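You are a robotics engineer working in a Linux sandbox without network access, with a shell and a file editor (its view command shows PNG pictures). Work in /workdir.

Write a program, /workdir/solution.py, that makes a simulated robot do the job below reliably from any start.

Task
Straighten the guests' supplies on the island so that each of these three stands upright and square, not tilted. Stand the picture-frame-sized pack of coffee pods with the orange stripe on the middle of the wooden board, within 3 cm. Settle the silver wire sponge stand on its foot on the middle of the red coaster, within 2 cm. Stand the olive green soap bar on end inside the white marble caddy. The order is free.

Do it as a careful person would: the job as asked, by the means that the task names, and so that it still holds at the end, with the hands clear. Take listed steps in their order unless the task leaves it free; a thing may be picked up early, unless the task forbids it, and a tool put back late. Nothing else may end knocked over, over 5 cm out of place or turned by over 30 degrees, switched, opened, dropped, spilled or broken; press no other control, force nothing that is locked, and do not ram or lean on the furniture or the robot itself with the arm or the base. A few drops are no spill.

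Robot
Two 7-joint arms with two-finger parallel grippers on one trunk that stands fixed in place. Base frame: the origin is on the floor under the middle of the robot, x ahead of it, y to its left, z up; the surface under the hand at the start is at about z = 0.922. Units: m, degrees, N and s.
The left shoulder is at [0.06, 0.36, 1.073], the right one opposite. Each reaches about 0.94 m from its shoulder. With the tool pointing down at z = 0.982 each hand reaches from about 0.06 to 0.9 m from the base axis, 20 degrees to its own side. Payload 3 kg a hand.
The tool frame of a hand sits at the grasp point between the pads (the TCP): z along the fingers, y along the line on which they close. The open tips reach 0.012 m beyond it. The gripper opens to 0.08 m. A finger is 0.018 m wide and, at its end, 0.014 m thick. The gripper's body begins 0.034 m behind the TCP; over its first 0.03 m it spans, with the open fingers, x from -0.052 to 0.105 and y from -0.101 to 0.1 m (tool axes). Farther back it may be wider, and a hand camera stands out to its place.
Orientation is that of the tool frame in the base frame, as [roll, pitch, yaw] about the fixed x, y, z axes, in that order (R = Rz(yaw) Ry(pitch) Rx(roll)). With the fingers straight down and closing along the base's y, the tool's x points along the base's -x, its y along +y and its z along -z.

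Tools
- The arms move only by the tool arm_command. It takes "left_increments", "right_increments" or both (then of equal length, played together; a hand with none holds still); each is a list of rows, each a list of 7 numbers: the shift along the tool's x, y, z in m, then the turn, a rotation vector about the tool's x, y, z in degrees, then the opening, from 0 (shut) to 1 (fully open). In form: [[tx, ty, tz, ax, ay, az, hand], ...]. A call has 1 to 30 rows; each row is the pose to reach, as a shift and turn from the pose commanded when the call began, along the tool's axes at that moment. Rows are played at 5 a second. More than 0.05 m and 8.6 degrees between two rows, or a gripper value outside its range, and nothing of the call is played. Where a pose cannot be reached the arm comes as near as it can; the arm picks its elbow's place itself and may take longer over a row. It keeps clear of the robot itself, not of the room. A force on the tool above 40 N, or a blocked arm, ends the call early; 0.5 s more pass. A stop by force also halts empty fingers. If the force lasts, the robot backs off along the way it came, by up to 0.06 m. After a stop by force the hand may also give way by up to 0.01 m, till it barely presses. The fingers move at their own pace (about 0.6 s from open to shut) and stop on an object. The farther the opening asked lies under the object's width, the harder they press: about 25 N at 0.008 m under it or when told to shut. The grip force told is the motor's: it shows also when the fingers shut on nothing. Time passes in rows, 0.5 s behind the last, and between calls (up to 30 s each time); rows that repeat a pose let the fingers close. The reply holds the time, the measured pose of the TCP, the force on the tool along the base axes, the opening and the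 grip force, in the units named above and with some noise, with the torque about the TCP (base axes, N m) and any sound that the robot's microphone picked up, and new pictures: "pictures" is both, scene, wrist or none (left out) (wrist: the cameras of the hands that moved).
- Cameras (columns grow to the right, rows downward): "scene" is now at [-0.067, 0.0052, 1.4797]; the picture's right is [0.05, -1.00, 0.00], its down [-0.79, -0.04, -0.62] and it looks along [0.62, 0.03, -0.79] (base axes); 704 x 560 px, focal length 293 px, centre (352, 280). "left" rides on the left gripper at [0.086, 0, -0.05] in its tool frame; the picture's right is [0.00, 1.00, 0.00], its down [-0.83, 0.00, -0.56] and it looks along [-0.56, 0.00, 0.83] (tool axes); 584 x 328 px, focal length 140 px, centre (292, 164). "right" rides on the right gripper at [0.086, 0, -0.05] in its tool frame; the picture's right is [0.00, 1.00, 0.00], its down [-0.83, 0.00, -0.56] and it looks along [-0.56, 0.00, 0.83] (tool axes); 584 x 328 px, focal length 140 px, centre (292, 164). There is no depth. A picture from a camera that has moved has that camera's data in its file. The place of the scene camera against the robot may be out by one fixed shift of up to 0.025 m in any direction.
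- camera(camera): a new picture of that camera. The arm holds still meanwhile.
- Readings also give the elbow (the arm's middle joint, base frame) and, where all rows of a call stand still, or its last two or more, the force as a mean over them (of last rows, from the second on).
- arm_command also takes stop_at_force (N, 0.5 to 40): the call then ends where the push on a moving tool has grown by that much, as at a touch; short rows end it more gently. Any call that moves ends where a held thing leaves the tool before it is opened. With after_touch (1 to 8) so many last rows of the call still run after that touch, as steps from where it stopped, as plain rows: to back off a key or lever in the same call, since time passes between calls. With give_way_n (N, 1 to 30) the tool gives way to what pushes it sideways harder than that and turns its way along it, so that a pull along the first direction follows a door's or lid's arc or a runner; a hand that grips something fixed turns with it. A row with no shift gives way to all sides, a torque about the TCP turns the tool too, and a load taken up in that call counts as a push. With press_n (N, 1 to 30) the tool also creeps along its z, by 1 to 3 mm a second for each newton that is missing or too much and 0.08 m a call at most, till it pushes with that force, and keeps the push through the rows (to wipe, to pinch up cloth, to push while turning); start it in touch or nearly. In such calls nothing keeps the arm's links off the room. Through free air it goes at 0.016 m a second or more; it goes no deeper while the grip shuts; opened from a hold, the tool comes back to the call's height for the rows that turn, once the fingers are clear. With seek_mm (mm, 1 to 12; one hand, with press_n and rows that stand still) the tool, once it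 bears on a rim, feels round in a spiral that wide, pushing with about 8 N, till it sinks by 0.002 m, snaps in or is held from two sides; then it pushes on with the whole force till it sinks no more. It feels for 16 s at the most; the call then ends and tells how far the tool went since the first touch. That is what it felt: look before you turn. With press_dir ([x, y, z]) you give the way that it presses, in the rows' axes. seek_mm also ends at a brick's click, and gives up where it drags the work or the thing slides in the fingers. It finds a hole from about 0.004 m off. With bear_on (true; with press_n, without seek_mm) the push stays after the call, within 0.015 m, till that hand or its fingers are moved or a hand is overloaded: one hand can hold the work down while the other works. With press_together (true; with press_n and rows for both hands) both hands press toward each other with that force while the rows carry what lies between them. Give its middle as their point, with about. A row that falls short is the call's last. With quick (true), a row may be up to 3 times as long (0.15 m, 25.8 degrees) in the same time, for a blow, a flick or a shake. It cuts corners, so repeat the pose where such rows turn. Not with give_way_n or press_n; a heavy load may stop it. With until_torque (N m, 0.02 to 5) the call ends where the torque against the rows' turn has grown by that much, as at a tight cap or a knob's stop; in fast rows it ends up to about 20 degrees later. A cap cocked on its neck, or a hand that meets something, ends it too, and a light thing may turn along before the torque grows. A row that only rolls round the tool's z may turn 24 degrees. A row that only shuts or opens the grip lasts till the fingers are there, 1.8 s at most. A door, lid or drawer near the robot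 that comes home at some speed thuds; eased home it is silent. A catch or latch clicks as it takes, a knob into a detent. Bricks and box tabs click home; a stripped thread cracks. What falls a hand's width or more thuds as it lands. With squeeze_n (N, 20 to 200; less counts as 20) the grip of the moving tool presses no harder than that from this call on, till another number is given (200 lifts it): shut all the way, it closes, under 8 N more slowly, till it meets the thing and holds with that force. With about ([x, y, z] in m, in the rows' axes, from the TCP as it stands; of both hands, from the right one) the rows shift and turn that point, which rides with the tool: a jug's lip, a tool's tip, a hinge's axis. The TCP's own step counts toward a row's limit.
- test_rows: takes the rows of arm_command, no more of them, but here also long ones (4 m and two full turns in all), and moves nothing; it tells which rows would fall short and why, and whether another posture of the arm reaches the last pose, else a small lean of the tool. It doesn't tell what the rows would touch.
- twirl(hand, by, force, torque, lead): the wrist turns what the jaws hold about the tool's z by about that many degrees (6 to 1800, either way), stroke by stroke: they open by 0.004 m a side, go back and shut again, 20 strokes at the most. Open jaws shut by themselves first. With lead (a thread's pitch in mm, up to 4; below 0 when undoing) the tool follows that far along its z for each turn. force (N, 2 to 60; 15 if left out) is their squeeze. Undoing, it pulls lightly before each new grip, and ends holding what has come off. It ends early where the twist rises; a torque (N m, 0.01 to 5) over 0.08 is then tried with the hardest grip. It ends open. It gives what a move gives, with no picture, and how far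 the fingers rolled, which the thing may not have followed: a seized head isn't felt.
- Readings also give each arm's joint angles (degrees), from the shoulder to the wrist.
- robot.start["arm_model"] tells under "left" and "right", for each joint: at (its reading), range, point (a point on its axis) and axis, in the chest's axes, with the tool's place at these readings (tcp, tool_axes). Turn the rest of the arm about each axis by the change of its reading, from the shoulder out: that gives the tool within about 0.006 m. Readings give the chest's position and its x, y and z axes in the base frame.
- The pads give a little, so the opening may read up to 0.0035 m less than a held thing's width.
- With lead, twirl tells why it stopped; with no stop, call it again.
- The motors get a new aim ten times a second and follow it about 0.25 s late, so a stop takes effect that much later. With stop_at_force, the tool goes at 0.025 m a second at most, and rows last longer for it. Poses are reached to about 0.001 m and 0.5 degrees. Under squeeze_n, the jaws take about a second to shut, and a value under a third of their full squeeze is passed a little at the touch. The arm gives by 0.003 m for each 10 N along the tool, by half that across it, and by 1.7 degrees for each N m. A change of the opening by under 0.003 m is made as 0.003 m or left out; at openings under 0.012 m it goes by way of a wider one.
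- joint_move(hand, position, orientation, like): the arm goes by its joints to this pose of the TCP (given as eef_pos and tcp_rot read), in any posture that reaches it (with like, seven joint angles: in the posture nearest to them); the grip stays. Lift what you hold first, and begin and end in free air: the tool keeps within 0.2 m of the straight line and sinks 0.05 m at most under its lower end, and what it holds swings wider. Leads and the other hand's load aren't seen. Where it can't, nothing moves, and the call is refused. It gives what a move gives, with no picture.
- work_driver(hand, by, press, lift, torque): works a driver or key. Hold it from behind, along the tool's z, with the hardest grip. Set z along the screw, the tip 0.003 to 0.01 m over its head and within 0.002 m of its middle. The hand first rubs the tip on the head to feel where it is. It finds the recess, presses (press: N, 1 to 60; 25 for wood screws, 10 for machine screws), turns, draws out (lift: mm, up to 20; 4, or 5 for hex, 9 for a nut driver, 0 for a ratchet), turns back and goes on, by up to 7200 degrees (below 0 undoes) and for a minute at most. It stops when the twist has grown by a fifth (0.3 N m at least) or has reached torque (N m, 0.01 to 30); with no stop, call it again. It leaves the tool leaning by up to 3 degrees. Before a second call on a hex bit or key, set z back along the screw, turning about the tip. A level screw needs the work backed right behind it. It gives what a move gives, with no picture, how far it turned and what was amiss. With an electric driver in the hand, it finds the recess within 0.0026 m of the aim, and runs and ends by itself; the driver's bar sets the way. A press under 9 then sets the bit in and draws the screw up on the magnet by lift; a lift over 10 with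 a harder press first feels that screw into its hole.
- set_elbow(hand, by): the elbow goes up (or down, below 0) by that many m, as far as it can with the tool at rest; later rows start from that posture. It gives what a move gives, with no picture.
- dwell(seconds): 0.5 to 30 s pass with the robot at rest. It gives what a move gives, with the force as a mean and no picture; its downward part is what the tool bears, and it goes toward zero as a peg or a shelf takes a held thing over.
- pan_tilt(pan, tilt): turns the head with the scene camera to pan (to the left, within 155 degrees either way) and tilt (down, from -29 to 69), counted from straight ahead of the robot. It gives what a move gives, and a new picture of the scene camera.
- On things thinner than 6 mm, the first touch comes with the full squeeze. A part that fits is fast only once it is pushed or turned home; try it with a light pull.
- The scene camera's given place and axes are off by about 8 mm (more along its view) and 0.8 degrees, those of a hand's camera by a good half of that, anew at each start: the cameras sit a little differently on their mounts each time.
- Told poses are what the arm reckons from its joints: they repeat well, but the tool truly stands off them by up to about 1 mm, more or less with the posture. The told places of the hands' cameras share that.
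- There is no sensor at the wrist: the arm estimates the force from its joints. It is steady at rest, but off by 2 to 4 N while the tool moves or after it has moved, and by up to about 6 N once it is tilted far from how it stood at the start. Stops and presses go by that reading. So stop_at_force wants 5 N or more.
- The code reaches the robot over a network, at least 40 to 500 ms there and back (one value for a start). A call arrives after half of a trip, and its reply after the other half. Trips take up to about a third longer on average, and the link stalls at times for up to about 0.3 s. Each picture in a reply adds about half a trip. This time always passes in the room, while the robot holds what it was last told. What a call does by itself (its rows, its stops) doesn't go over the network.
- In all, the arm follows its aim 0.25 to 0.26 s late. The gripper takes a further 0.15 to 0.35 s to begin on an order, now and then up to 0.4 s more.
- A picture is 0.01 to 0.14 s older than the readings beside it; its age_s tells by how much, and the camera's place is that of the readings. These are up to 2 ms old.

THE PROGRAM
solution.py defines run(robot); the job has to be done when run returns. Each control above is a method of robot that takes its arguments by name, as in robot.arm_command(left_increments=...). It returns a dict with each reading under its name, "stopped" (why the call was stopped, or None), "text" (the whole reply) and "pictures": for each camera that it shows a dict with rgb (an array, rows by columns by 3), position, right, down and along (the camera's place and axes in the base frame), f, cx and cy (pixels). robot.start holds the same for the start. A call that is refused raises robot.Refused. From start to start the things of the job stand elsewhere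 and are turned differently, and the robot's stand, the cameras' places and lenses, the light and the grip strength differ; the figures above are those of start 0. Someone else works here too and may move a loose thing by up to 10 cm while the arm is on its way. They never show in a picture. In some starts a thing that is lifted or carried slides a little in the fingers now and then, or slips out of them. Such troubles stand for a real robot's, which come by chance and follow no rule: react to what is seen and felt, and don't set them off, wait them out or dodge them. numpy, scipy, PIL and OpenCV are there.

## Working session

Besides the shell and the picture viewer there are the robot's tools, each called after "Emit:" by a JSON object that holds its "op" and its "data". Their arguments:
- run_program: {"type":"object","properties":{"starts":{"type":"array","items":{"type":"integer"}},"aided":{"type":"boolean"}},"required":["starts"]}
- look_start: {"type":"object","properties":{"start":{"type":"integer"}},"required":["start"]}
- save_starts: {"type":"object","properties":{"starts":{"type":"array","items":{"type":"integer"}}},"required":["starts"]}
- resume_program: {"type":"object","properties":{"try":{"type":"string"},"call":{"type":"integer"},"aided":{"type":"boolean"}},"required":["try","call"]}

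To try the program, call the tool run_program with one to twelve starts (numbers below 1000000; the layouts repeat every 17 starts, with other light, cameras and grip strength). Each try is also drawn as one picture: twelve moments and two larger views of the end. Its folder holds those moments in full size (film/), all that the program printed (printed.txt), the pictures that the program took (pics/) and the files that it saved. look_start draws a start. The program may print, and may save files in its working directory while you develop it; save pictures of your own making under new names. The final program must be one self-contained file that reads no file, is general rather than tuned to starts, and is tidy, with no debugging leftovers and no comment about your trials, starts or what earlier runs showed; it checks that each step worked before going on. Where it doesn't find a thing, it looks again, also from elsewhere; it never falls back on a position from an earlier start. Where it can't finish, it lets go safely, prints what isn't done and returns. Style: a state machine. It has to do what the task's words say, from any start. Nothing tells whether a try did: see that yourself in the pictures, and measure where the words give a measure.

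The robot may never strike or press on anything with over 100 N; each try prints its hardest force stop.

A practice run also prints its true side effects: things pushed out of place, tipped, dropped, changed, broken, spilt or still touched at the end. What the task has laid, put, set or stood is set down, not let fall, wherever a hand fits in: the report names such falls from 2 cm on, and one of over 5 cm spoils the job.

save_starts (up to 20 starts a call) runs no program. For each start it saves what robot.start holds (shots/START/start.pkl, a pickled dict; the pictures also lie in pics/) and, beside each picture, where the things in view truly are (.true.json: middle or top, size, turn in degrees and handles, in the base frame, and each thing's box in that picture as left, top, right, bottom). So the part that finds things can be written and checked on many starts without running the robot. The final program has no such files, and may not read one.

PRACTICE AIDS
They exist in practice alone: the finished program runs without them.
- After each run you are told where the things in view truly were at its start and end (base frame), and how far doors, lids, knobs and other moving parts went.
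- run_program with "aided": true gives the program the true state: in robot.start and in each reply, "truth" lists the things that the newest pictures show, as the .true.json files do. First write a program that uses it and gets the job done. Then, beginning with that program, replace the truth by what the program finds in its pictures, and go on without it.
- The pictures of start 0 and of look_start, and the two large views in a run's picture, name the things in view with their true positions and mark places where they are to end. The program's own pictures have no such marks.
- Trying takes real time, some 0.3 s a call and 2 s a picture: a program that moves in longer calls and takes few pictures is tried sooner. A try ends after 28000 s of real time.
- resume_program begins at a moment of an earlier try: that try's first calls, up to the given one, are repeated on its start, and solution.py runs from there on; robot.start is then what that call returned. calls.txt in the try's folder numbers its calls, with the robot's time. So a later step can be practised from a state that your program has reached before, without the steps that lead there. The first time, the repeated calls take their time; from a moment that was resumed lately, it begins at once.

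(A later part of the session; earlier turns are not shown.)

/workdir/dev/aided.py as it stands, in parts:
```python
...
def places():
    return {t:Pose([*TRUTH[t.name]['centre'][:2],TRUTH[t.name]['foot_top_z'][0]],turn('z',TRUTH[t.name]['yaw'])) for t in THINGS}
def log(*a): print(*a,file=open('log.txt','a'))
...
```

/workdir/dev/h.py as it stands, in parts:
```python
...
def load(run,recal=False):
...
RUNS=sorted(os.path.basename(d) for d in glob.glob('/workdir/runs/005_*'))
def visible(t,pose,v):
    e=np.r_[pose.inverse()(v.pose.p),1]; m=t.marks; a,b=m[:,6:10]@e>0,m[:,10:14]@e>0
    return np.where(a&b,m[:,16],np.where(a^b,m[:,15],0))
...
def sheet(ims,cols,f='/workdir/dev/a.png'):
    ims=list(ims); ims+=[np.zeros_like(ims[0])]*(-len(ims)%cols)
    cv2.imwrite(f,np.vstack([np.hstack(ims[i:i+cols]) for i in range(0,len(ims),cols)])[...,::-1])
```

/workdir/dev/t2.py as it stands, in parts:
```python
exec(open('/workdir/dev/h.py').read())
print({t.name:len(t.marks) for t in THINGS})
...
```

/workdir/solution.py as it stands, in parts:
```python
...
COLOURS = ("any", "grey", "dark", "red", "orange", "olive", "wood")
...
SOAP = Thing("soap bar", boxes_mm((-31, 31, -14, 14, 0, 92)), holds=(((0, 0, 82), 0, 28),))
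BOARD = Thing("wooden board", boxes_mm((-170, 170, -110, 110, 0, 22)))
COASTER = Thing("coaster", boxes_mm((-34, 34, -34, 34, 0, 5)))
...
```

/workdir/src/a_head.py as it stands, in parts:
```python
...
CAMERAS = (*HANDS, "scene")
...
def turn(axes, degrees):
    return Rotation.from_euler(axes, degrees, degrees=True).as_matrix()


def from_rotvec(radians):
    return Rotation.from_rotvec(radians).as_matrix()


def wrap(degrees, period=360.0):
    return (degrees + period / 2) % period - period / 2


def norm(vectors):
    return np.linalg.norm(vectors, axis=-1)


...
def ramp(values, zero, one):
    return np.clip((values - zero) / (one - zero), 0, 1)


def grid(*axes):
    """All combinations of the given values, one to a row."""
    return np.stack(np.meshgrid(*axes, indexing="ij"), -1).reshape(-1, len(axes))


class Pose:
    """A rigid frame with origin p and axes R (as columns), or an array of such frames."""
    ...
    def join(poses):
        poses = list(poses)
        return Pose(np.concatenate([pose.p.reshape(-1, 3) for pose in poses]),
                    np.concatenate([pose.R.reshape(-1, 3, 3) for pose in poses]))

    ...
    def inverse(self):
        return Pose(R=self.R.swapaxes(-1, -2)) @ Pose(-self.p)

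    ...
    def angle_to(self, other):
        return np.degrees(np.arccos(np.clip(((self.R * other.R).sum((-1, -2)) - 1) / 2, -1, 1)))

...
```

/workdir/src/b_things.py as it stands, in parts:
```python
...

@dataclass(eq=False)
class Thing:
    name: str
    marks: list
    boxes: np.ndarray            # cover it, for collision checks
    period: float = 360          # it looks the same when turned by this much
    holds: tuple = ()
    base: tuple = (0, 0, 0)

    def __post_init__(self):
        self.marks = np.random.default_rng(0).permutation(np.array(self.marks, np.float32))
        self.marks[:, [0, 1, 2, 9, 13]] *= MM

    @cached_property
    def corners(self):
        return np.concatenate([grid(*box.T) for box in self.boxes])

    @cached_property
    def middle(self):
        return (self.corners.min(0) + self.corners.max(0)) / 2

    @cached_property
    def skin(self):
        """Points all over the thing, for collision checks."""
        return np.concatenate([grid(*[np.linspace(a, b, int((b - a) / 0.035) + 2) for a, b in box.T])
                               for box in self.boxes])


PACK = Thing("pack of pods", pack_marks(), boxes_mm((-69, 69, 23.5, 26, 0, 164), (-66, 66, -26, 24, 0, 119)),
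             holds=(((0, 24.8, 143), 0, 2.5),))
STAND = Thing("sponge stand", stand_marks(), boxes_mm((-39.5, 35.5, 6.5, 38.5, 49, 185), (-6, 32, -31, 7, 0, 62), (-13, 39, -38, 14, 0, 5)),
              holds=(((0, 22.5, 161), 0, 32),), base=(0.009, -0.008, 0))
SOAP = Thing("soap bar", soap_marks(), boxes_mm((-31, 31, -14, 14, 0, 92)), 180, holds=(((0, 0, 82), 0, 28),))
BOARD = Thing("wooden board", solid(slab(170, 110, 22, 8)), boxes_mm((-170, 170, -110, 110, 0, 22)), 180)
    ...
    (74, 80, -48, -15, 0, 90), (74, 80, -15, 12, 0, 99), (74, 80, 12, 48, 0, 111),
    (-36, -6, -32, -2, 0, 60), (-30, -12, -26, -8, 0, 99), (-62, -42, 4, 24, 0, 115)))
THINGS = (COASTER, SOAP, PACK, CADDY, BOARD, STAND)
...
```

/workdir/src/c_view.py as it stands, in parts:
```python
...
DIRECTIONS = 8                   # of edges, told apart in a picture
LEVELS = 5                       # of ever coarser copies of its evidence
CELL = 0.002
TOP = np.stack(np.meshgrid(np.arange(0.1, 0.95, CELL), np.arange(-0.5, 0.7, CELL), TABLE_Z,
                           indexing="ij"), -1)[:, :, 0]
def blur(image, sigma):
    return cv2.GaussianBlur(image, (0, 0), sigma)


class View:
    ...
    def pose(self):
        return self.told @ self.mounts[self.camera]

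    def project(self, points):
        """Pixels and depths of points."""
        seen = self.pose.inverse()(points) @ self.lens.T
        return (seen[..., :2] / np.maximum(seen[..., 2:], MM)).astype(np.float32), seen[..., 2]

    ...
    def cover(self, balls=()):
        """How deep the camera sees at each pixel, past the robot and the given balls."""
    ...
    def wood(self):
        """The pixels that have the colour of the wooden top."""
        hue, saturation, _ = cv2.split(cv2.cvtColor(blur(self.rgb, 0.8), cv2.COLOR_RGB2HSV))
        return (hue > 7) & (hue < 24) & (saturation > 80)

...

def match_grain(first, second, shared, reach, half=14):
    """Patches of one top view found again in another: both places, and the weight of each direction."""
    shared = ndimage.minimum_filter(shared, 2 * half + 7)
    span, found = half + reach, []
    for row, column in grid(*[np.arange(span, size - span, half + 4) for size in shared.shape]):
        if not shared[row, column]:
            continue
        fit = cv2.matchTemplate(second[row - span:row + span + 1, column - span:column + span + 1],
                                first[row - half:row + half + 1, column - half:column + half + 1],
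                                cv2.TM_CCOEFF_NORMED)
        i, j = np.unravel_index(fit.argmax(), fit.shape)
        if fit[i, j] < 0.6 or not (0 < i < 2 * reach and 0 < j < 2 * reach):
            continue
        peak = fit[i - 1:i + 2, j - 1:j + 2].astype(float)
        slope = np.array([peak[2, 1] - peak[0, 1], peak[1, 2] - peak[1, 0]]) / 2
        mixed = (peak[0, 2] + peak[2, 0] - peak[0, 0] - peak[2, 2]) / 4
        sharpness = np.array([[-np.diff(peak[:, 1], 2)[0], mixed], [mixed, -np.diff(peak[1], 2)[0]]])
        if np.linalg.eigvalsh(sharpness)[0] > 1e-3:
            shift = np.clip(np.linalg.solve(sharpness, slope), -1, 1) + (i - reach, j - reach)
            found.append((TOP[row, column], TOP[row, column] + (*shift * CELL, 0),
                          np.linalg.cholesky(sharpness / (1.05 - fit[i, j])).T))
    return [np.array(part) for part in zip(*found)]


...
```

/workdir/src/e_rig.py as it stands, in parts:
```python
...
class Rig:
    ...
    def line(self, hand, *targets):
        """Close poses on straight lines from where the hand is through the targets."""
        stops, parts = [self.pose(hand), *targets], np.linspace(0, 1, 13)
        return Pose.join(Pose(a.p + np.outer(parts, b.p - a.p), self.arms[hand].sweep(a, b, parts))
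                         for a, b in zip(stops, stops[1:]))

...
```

View /workdir/dev/a.png

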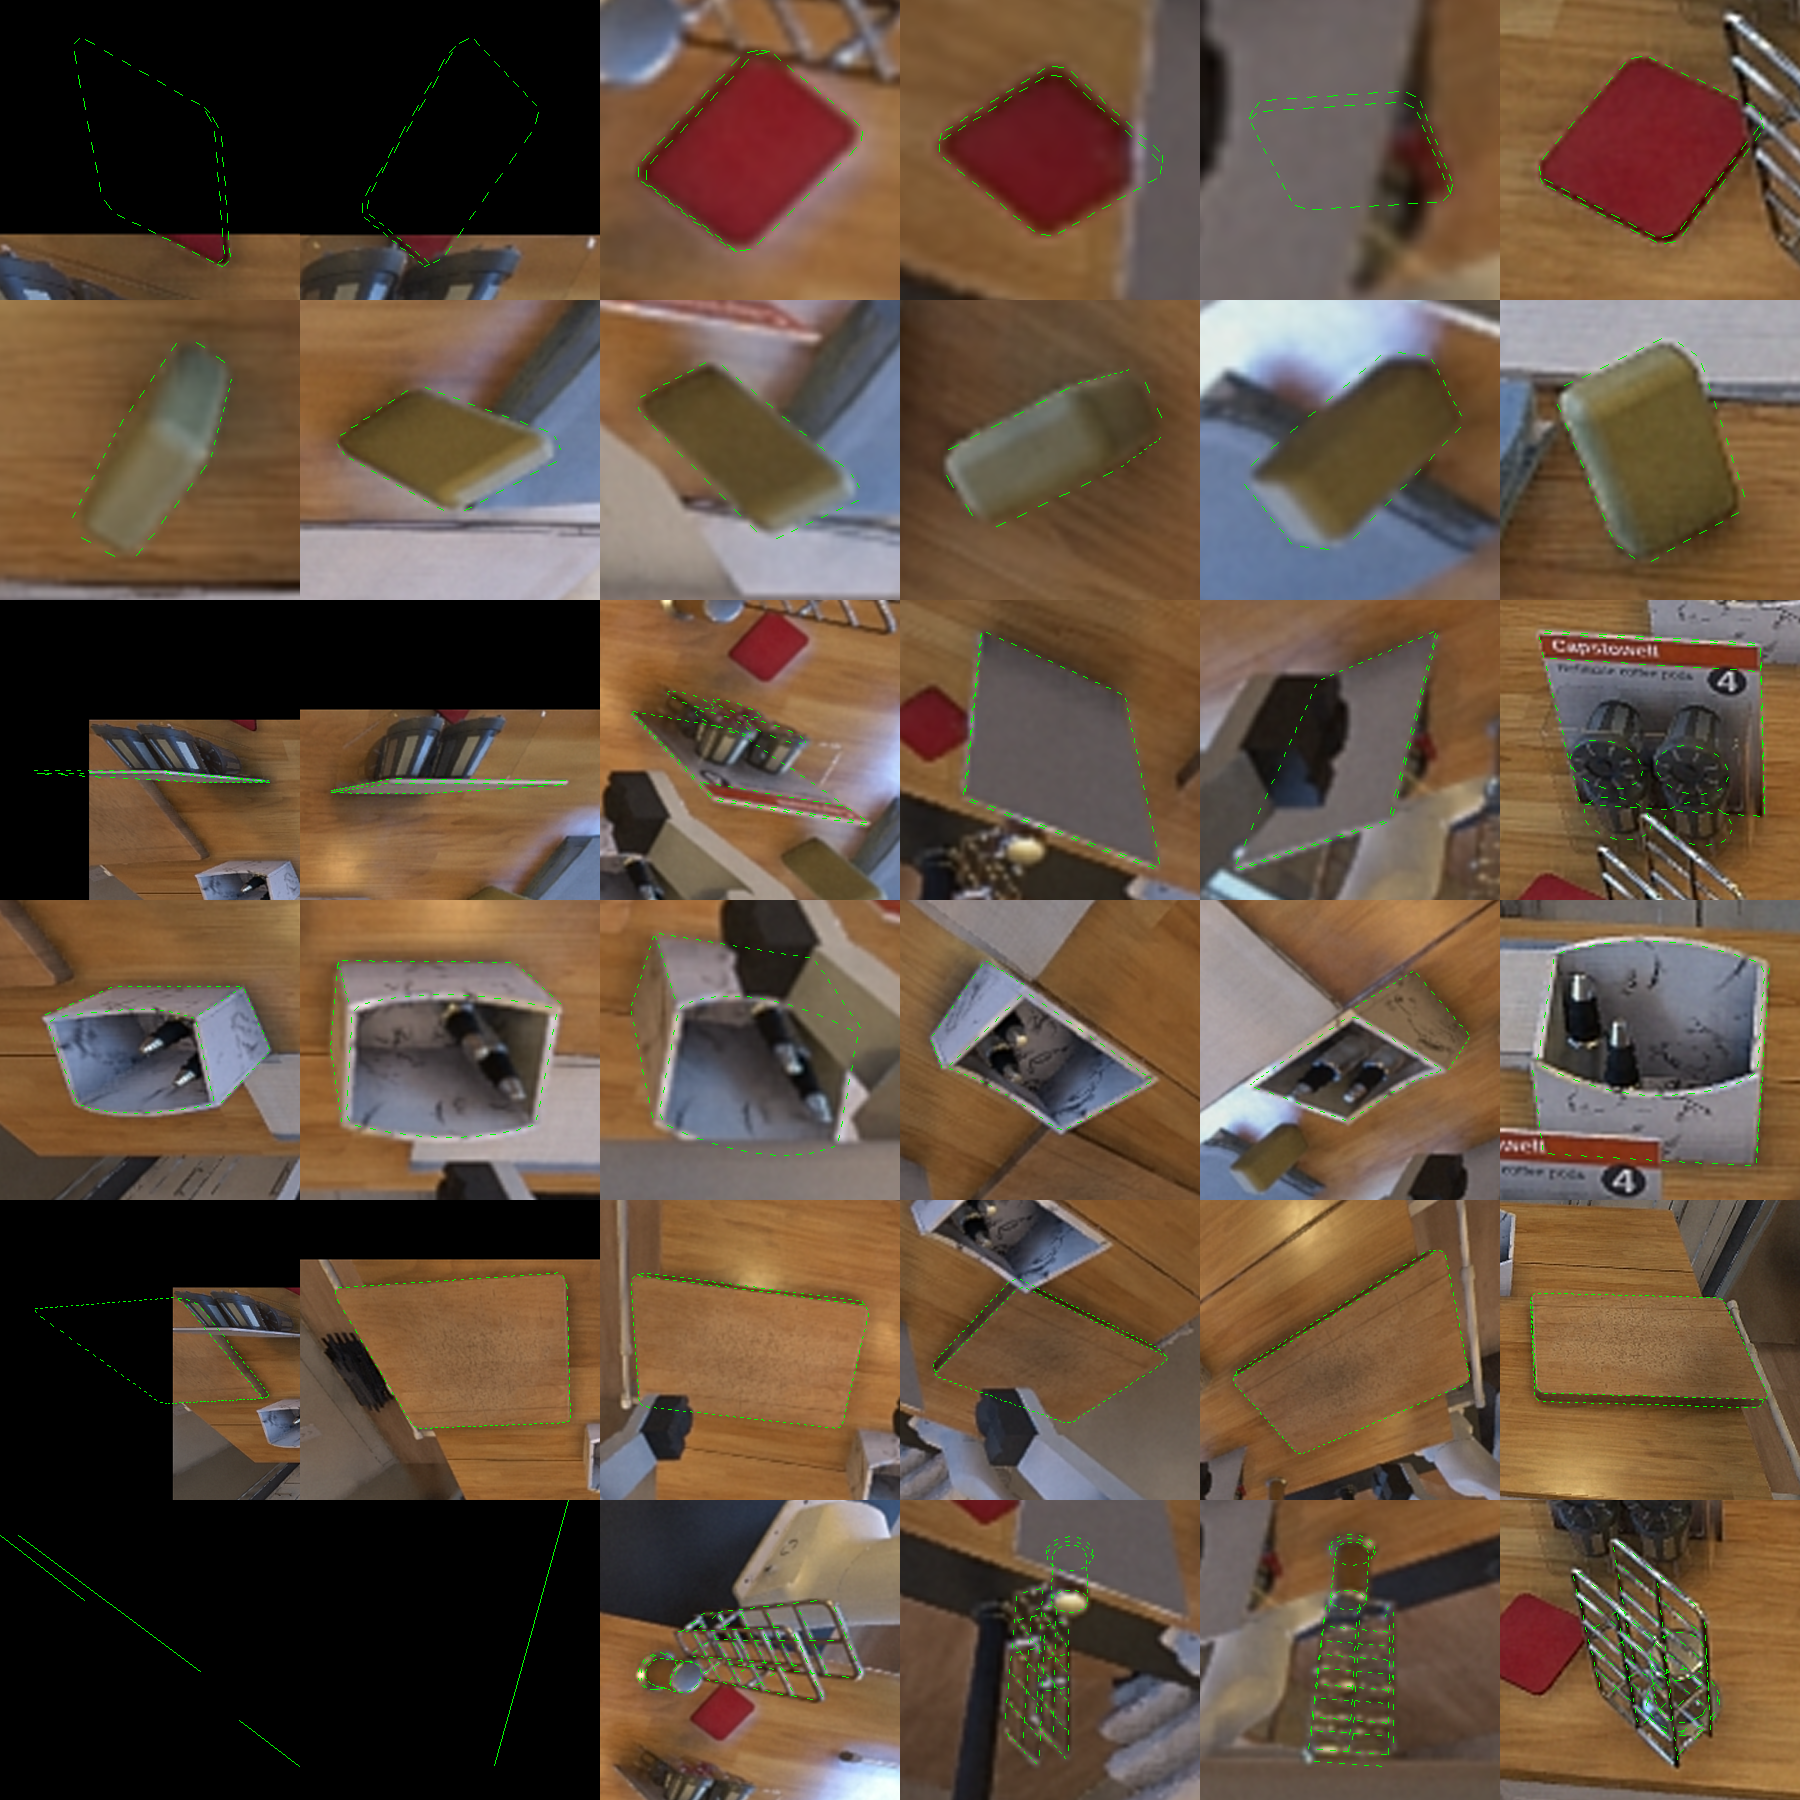

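```bash
cd /workdir && cat > dev/t3.py <<'E'
exec(open('/workdir/dev/h.py').read())
S={}; W=[]
rng=np.random.default_rng(0)
for r in RUNS:
    if r.endswith('18'): continue
    V,rig=load(r)
    for v in V[:10]+V[10:55:2]:
        L=np.log(blur(v.rgb.astype(np.float32),.8)+6)
        px,d=v.project(TOP[50:350:8,100:500:8].reshape(-1,1,3)); ok=(cv2.remap(v.cover(),px,None,0)>d)&(d>0)&(cv2.remap(v.wood.astype(np.uint8),px,None,0)>0)
        if ok.sum()<20: continue
        wl=cv2.remap(L,px,None,1)[ok]; w=np.median(wl,0); W.append((r,v.camera,w))
        S.setdefault('wood',[]).append(np.c_[wl[::10],np.tile(w,(len(wl[::10]),1))])
        for t,P in v.truth.items():
            balls=[(*p,.012) for o,Q in v.truth.items() if o is not t and o not in (BOARD,COASTER) for p in Q(np.r_[o.skin,o.marks[:,:3]])]
            cov=v.cover(balls); vis=visible(t,P,v)
            for k,c in enumerate(COLOURS[:5]+('board',)):
                m=t.marks[(vis>0)&(t.marks[:,14]==k)][:,:3]
                if t is SOAP: m=(m-t.middle)*.7+t.middle
                if t is BOARD and c=='board': m=np.c_[rng.uniform(-1,1,(20,2))*[.15,.1],np.full(20,.022)]
                if not len(m): continue
                px,d=v.project(P(m)[:,None]); ok=(cv2.remap(cov,px,None,0)>d)&(d>0); x=cv2.remap(L,px,None,1)[ok]
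                S.setdefault(c+t.name[:2],[]).append(np.c_[x,np.tile(w,(len(x),1))])
S={k:np.concatenate(v) for k,v in S.items()}; pickle.dump(S,open('dev/col.pkl','wb'))
for r in RUNS:
    print(r,[ (lambda w:np.c_[w[:,0]-w[:,1],w[:,1]-w[:,2],np.exp(w[:,1])/100].mean(0).round(2).tolist())(np.array([w for q,c,w in W if q==r and c==cam],float)) for cam in CAMERAS if not r.endswith('18')])
ims=[]
for normed in (0,1):
  for k,x in S.items():
    x=x[rng.permutation(len(x))[:4000]]; im=np.full((400,220,3),255,np.uint8)
    y=x[:,:3]-normed*(x[:,3:]-np.log([165,115,60]))
    for g in np.arange(-.5,1.6,.5): cv2.line(im,(int(50+g*110),0),(int(50+g*110),400),(200,200,200)); cv2.line(im,(0,int(290-g*200)),(220,int(290-g*200)),(200,200,200))
    for p,q in zip(y,x): cv2.circle(im,(int(50+(p[0]-p[1])*110),int(290-(p[1]-p[2])*200)),1,(np.exp(q[:3])-6).tolist(),-1)
    cv2.putText(im,k+str(np.percentile(np.exp(y[:,1]),[5,50,95]).astype(int)),(2,14),0,.45,(0,0,0)); ims.append(im)
sheet(ims,len(S))
E
python dev/t3.py
```

```text
005_start17 [[0.36, 0.44, 1.12], [0.31, 0.45, 1.26], [0.31, 0.5, 1.21]]
005_start18 []
005_start19 [[0.31, 0.41, 1.21], [0.35, 0.46, 1.14], [0.34, 0.48, 1.32]]
005_start20 [[0.31, 0.45, 1.07], [0.33, 0.48, 1.09], [0.3, 0.48, 1.22]]
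005_start21 [[0.31, 0.44, 0.99], [0.29, 0.43, 1.01], [0.32, 0.48, 1.07]]
005_start24 [[0.33, 0.46, 0.95], [0.35, 0.48, 1.08], [0.3, 0.5, 1.07]]
005_start26 [[0.34, 0.5, 1.39], [0.3, 0.47, 0.93], [0.3, 0.49, 1.27]]
005_start27 [[0.3, 0.47, 1.33], [0.32, 0.47, 1.12], [0.32, 0.5, 1.13]]
005_start28 [[0.33, 0.42, 1.08], [0.34, 0.42, 1.0], [0.3, 0.43, 1.09]]
005_start29 [[0.32, 0.47, 1.38], [0.26, 0.42, 1.35], [0.26, 0.47, 1.44]]
005_start31 [[0.28, 0.43, 1.33], [0.33, 0.47, 1.34], [0.31, 0.48, 1.32]]
005_start33 [[0.28, 0.4, 1.26], [0.34, 0.45, 1.34], [0.31, 0.45, 1.31]]
```

View /workdir/dev/a.png

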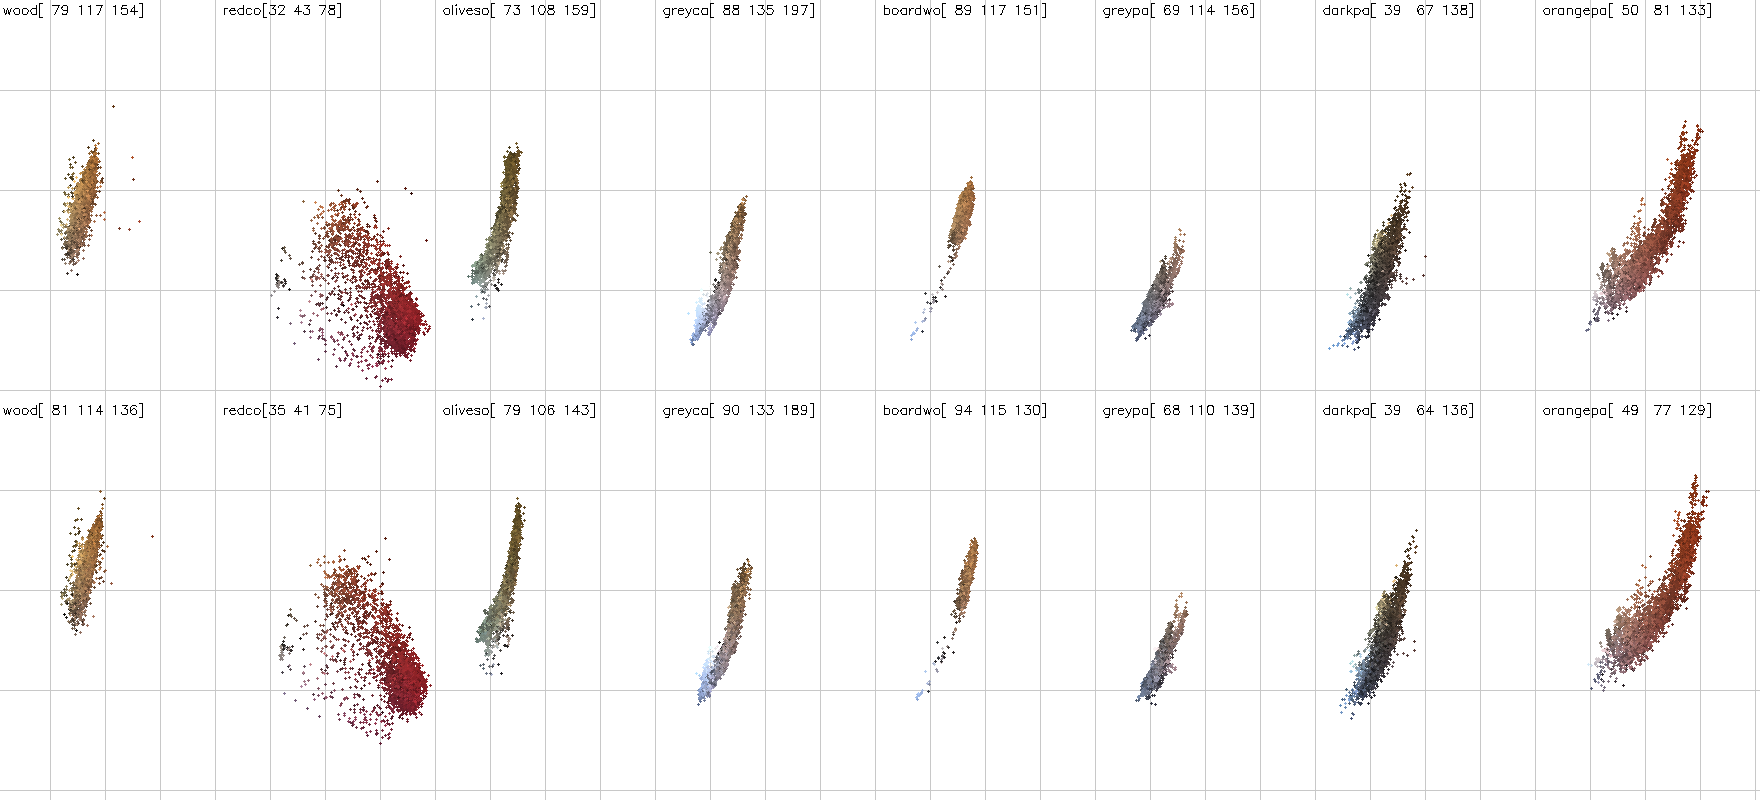

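```bash
cd /workdir && python - <<'E'
s=open('/workdir/src/c_view.py').read()
old=s[s.index('    @cached_property\n    def wood'):s.index('def match_grain')]
new='''    def shows(self, points):
        """Pixels of a sheet of points, and which of them the robot leaves in sight."""
        pixels, depth = self.project(points)
        return pixels, (depth > 0) & (cv2.remap(self.cover(), pixels, None, cv2.INTER_NEAREST) > depth)

    @cached_property
    def tones(self):
        """Lightness, warmth and redness against the wooden top; warm or cold light leaves redness alone."""
        red, green, blue = cv2.split(np.log(blur(self.rgb.astype(np.float32), 0.7) + 6))
        tones = np.dstack([(red + green) / 2, green - blue, red - green - 0.4 * (green - blue)])
        pixels, shows = self.shows(TOP[::8, ::8])
        samples = cv2.remap(tones, pixels, None, cv2.INTER_NEAREST)[shows]
        samples = samples[(abs(samples - WOOD_TONES) < (0.8, 0.2, 0.12)).all(1)]
        return cv2.split(tones - np.median([*samples, *[WOOD_TONES] * 9], 0).astype(np.float32))

    def colours(self):
        """How well each pixel fits each of the COLOURS, from 0 to 1."""
        light, warmth, redness = self.tones
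        plain = ramp(abs(redness), 0.2, 0.1)
        wood = plain * ramp(warmth, -0.3, -0.15) * ramp(light, -0.7, -0.4)
        return {"grey": plain * ramp(warmth, -0.15, -0.3) * ramp(light, -0.9, -0.6),
                "dark": ramp(light, -0.35, -0.6) * ramp(redness, 0.2, 0.1),
                "red": ramp(redness, 0.4, 0.8),
                "orange": ramp(redness, 0.1, 0.25) * ramp(redness, 0.9, 0.7),
                "olive": ramp(redness, -0.09, -0.17) * ramp(warmth, -0.6, -0.45) * ramp(light, 0.45, 0.25),
                "wood": wood, "not wood": 1 - wood}

    def edges(self):
        """How clearly an edge passes each pixel in each of the DIRECTIONS, from 0 to 1."""
        image = np.dstack(self.tones) * np.float32([1, 0.8, 2])
        dx, dy = (cv2.Scharr(image, -1, *order, scale=1 / 32) for order in ((1, 0), (0, 1)))
        a, b = blur((dx * dx - dy * dy).sum(-1), 0.8), blur((2 * dx * dy).sum(-1), 0.8)
        energy = np.hypot(a, b) + 1e-9
        slope = np.sqrt(energy)
        strength = 1.5 * slope / (slope + 0.012 + 1.5 * blur(slope, 4))
        return [np.minimum(strength, 1) * np.maximum((a * np.cos(angle) + b * np.sin(angle)) / energy, 0) ** 3
                for angle in np.linspace(0, 2 * np.pi, DIRECTIONS, endpoint=False, dtype=np.float32)]

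    @cached_property
    def evidence(self):
        """All edge and colour maps one under another, with their coarser levels side by side."""
        edges, colours = np.dstack(self.edges()), np.dstack([*map(self.colours().get, COLOURS)])
        sheet = np.zeros((DIRECTIONS + len(COLOURS), self.height, 2 * self.width), np.uint8)
        for level in range(LEVELS):
            clutter = blur(edges.mean(-1), 2)[..., None]
            maps = np.dstack([1.6 * (blur(edges, 0.6) - clutter), colours]).transpose(2, 0, 1)
            left = int(2 * self.width * (1 - 0.5 ** level))
            sheet[:, :maps.shape[1], left:left + maps.shape[2]] = np.clip(100 * maps + 80, 0, 255)
            edges, colours = cv2.dilate(edges, None)[::2, ::2], blur(colours, 0.8)[::2, ::2]
        return np.vstack(sheet)

    def from_above(self):
        """The grain of the island's top as seen from straight above, where it shows, and where it is wood."""
        pixels, shows = self.shows(TOP)
        light = cv2.remap(self.tones[0], pixels, None, cv2.INTER_CUBIC)
        wood = cv2.remap(self.colours()["wood"], pixels, None, cv2.INTER_LINEAR) > 0.3
        return blur(light, 1.0) - blur(light, 4), shows, shows & wood


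'''
s=s.replace(old,new).replace('CELL = 0.002\n','WOOD_TONES = (4.9, 0.46, 0.125)\nCELL = 0.002\n')
open('/workdir/src/c_view.py','w').write(s)
E
cat > src/d_find.py <<'E'


# ------------------------------------------------------------------------------ finding things

TOLL = 0.25                      # a mark in sight with less evidence than this counts against a pose


class Search:
    """Rates and improves guesses at the pose of one thing in some views."""

    def __init__(self, thing, views, places):
        self.thing, self.views = thing, views
        balls = [(*point, 0.008) for other, place in places.items() if other is not thing
                 for point in place(other.bulk)]
        self.covers = [view.cover(balls) for view in views]
        self.random = np.random.default_rng(0)

    def rate_in(self, view, cover, poses, slack, marks):
        """For each pose: the evidence on the marks in sight, and their weight."""
        points, directions = marks[:, :3], marks[:, 3:6]
        seen = view.pose.inverse() @ poses
        eye = np.float32(np.column_stack([seen.inverse().p, np.ones(len(poses))]))
        projection = np.float32(view.lens @ np.dstack([seen.R, seen.p]))
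        u, v, depth = (projection[:, k, :3] @ points.T + projection[:, k, 3:] for k in range(3))
        depth = np.maximum(depth, 1e-4)
        u, v = u / depth, v / depth
        first, second = eye @ marks[:, 6:10].T > 0, eye @ marks[:, 10:14].T > 0
        weight = (first ^ second) * marks[:, 15] + (first & second) * marks[:, 16]
        weight *= (cv2.remap(cover, u, v, cv2.INTER_NEAREST) > depth) & (depth > 0.02)

        lines = np.float32(np.dstack([seen.R, np.cross(seen.p[..., None], seen.R, axis=1)]))
        moments = np.hstack([np.cross(points, directions), directions]).T
        angle = cv2.phase(lines[:, 0] @ moments, lines[:, 1] @ moments)
        direction = (angle * (DIRECTIONS / np.pi) + 0.5).astype(np.uint8) % DIRECTIONS
        channel = np.where(marks[:, 14] < 0, direction, marks[:, 14] + DIRECTIONS)
        pixels = slack * view.lens[0, 0] / np.maximum(seen(self.thing.middle)[:, 2:], 0.05)
        scale = np.float32(0.5 ** np.clip(np.rint(np.log2(pixels)), 0, LEVELS - 1))
        evidence = cv2.remap(view.evidence, u * scale + np.floor(2 * view.width * (1 - scale)),
                             v * scale + channel * view.height, cv2.INTER_LINEAR)
        return np.array([((evidence - np.float32(80)) * weight).sum(1) / 100, np.maximum(weight, 0).sum(1)])

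    def tally(self, poses, slack, count=None):
        marks = self.thing.marks[:count]
        return np.hstack([sum(self.rate_in(view, cover, poses[k:k + 2000], slack, marks)
                              for view, cover in zip(self.views, self.covers))
                          for k in range(0, len(poses), 2000)]) / len(marks)

    def rate(self, poses, slack, count=None):
        evidence, weight = self.tally(poses, slack, count)
        return evidence - TOLL * weight

    def distinct(self, poses, scores, count):
        """The best poses, leaving out each that is much like a better one."""
        poses, chosen = poses[np.argsort(-scores)[:3000]], []
        while len(poses) and len(chosen) < count:
            chosen.append(poses[0])
            poses = poses[(norm(poses(self.thing.middle) - poses[0](self.thing.middle)) > 0.015)
                          | (poses.angle_to(poses[0]) > 18)]
        return Pose.join(chosen)

    def improve(self, poses, freedom, slack, rounds=3, tries=40):
        """Climb from each pose, by shifts and turns in the span of the rows of freedom."""
        middle, size = self.thing.middle, norm(self.thing.marks[:, :3].std(0))
        for shrink in 0.7 ** np.arange(rounds):
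            steps = self.random.normal(0, slack * shrink, (tries // 2, len(freedom))) @ freedom
            steps = np.r_[steps, -steps]

            def stepped(starts, by):
                R = from_rotvec(by[:, 3:] / size) @ starts.R
                return Pose(starts(middle) + by[:, :3] - R @ middle, R)

            scores = self.rate(Pose.join([stepped(poses[:, None], steps)]), slack).reshape(len(poses), -1)
            poses = stepped(poses, steps[np.argsort(-scores)[:, :tries // 8]].mean(1))
        return poses

    def best(self, guesses, freedom, slack=0.008):
        """The best pose near any of the guesses, and its score."""
        if len(guesses) > 3000:
            guesses = guesses[np.argsort(-self.rate(guesses, slack, 60))[:3000]]
        poses = self.distinct(guesses, self.rate(guesses, slack), 12)
        for finer, count in ((0.006, 5), (0.003, 2), (0.0015, 1)):
            poses = self.improve(poses, freedom, finer)
            poses = self.distinct(poses, self.rate(poses, finer / 2), count)
        return poses[0], self.rate(poses, 0.0015)[0]


ON_THE_LEVEL = np.eye(6)[[0, 1, 5]]


def spread_out(thing, spots, step=15):
    spots = np.asarray(spots)
    yaws = turn("z", np.arange(0, thing.period, step)[:, None])
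    return Pose.join([Pose(spots[:, None], yaws)])
E
python - <<'E'
s=open('/workdir/src/b_things.py').read()
s=s.replace('''    @cached_property
    def skin(self):''','''    @cached_property
    def bulk(self):
        """Close points on those of its boxes that hide what is behind them."""
        return np.concatenate([np.empty((0, 3)), *[filled(self.boxes[k], 0.012, 0.006) for k in self.opaque]])

    @cached_property
    def skin(self):''').replace('''        return np.concatenate([grid(*[np.linspace(a, b, int((b - a) / 0.035) + 2) for a, b in box.T])
                               for box in self.boxes])''','''        return np.concatenate([filled(box, 0.03) for box in self.boxes])''').replace('''@dataclass(eq=False)
class Thing''','''def filled(box, step, inset=0.0):
    halves = np.maximum((box[1] - box[0]) / 2 - inset, 0)
    return box.mean(0) + grid(*[np.linspace(-half, half, int(np.ceil(2 * half / step)) + 1) for half in halves])


@dataclass(eq=False)
class Thing''').replace("    holds: tuple = ()","    opaque: tuple = ()\n    holds: tuple = ()")
s=s.replace("holds=(((0, 24.8","opaque=(0,), holds=(((0, 24.8").replace("holds=(((0, 22.5","opaque=(1, 2), holds=(((0, 22.5").replace("180, holds","180, opaque=(0,), holds").replace("0, 115)))","0, 115)), opaque=range(13))")
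open('/workdir/src/b_things.py','w').write(s)
E
cat > dev/t4.py <<'E'
exec(open('/workdir/dev/h.py').read())
V,rig=load('005_start24'); ims=[]
for i in (5,9,4):
    v=V[i]; t=time.time(); v.evidence; print(time.time()-t); c=v.colours(); e=np.max(v.edges(),0)
    cov=v.cover([(*p,.008) for o,Q in v.truth.items() for p in Q(o.bulk)])
    for im in (v.rgb*np.where(cov<5,.5,1)[...,None]+(cov<5)[...,None]*[0,80,0],255*np.dstack([c['red'],c['olive'],c['orange']])+60*c['wood'][...,None],255*np.dstack([e,e*.5+.5*c['grey'],e*.5+.5*c['dark']])):
        im=np.clip(im,0,255).astype(np.uint8); ims.append(im[120:448,60:644] if i==9 else im)
sheet(ims,3)
for r in RUNS:
    V,rig=load(r); S=V[:10]; out=[]
    for t in THINGS:
        T=S[9].truth; s=Search(t,S,T); P,sc=s.best(Pose.join([T[t]]),ON_THE_LEVEL); e,w=s.tally(Pose.join([P]),.0015)[:,0]
        out.append('%s %4.1f %4.1f %4.1f q%.2f'%(t.name[:3],*((P.p-T[t].p)[:2]*1e3),wrap(P.yaw-T[t].yaw),e/w))
    print(r[-2:],' | '.join(out))
E
python dev/t4.py
```

```text
0.12433242797851562
0.2317054271697998
0.07163643836975098
17 coa -0.0 -0.6 -0.1 q0.82 | soa  0.1 -0.7 -0.1 q0.59 | pac -0.3 -0.9  0.1 q0.68 | cad  0.7 -0.3 -0.3 q0.74 | woo -0.5 -1.9 -0.0 q0.74 | spo  1.4 -1.1 -0.8 q0.44
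18 coa -11.2 -0.8 -1.9 q0.45 | soa -3.8  2.2 -3.4 q0.45 | pac -14.6  0.4  0.2 q0.43 | cad -8.8  6.6  0.2 q0.54 | woo -4.8  1.2 -0.3 q0.39 | spo -0.0  7.1  1.0 q0.32
19 coa  0.5  0.7  0.1 q0.84 | soa -1.2 -0.0  0.1 q0.58 | pac -0.6 -1.2  0.0 q0.60 | cad  3.7  3.0 -3.6 q0.58 | woo -0.4  1.0 -0.3 q0.65 | spo -1.7  0.8  1.1 q0.40
20 coa -0.2 -0.3 -0.1 q0.81 | soa -0.2  1.8  1.0 q0.65 | pac -0.6 -0.2  0.2 q0.64 | cad  2.3  3.7 -2.7 q0.61 | woo -0.3  0.9 -0.2 q0.71 | spo -0.0  0.3 -0.5 q0.38
21 coa -0.0  0.5 -0.1 q0.85 | soa -0.0  1.3  3.6 q0.69 | pac -0.7 -0.0 -0.5 q0.59 | cad  1.1  1.0 -3.5 q0.69 | woo  0.0 -0.0  0.5 q0.72 | spo -0.5 -0.1  0.6 q0.38
24 coa  0.2 -0.5  0.3 q0.83 | soa  0.5  2.7 -1.5 q0.62 | pac -0.2  0.1  0.2 q0.67 | cad  2.7  2.0 -2.1 q0.69 | woo  0.5  0.1 -0.1 q0.71 | spo -0.6  0.3 -0.3 q0.43
26 coa  0.8  0.4  0.0 q0.81 | soa  0.4  1.2 -0.7 q0.64 | pac  0.3  1.3  0.4 q0.62 | cad  2.9  4.3 -2.5 q0.66 | woo  0.2  1.3  0.2 q0.66 | spo -1.0  1.8 -0.5 q0.33
27 coa  1.6  0.1 -0.2 q0.88 | soa  0.2  1.5 -8.5 q0.63 | pac  0.3 -1.0  0.1 q0.65 | cad  2.4  3.4 -3.6 q0.57 | woo  0.5  0.6 -0.8 q0.69 | spo  0.6  0.6 -0.3 q0.42
28 coa  1.6  0.2  0.2 q0.88 | soa  1.2  1.7 -3.1 q0.71 | pac -0.4  1.2 -0.9 q0.64 | cad  2.2  1.7 -2.2 q0.66 | woo  0.6  1.7 -0.2 q0.66 | spo -0.0  2.8  0.5 q0.43
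29 coa  0.8  0.6 -0.3 q0.80 | soa -0.4 -0.2  0.6 q0.64 | pac -0.8 -1.8 -0.3 q0.63 | cad -2.1 -1.0 -0.4 q0.66 | woo -0.0  1.0 -0.3 q0.63 | spo -0.3  1.3  0.6 q0.39
31 coa -0.2 -0.2  0.8 q0.82 | soa -0.8  2.7  5.4 q0.60 | pac -0.5  0.9 -0.0 q0.62 | cad  0.7  3.0 -0.1 q0.63 | woo -0.7  1.3  0.1 q0.65 | spo -1.0  0.5 -0.7 q0.45
33 coa  2.0 -0.4 -0.5 q0.76 | soa  1.7 -1.7 -6.1 q0.58 | pac  0.6 -1.8 -0.2 q0.56 | cad  1.5 -1.4 -0.5 q0.64 | woo -0.3  0.3  0.4 q0.59 | spo  1.4  1.5 -0.1 q0.41
```

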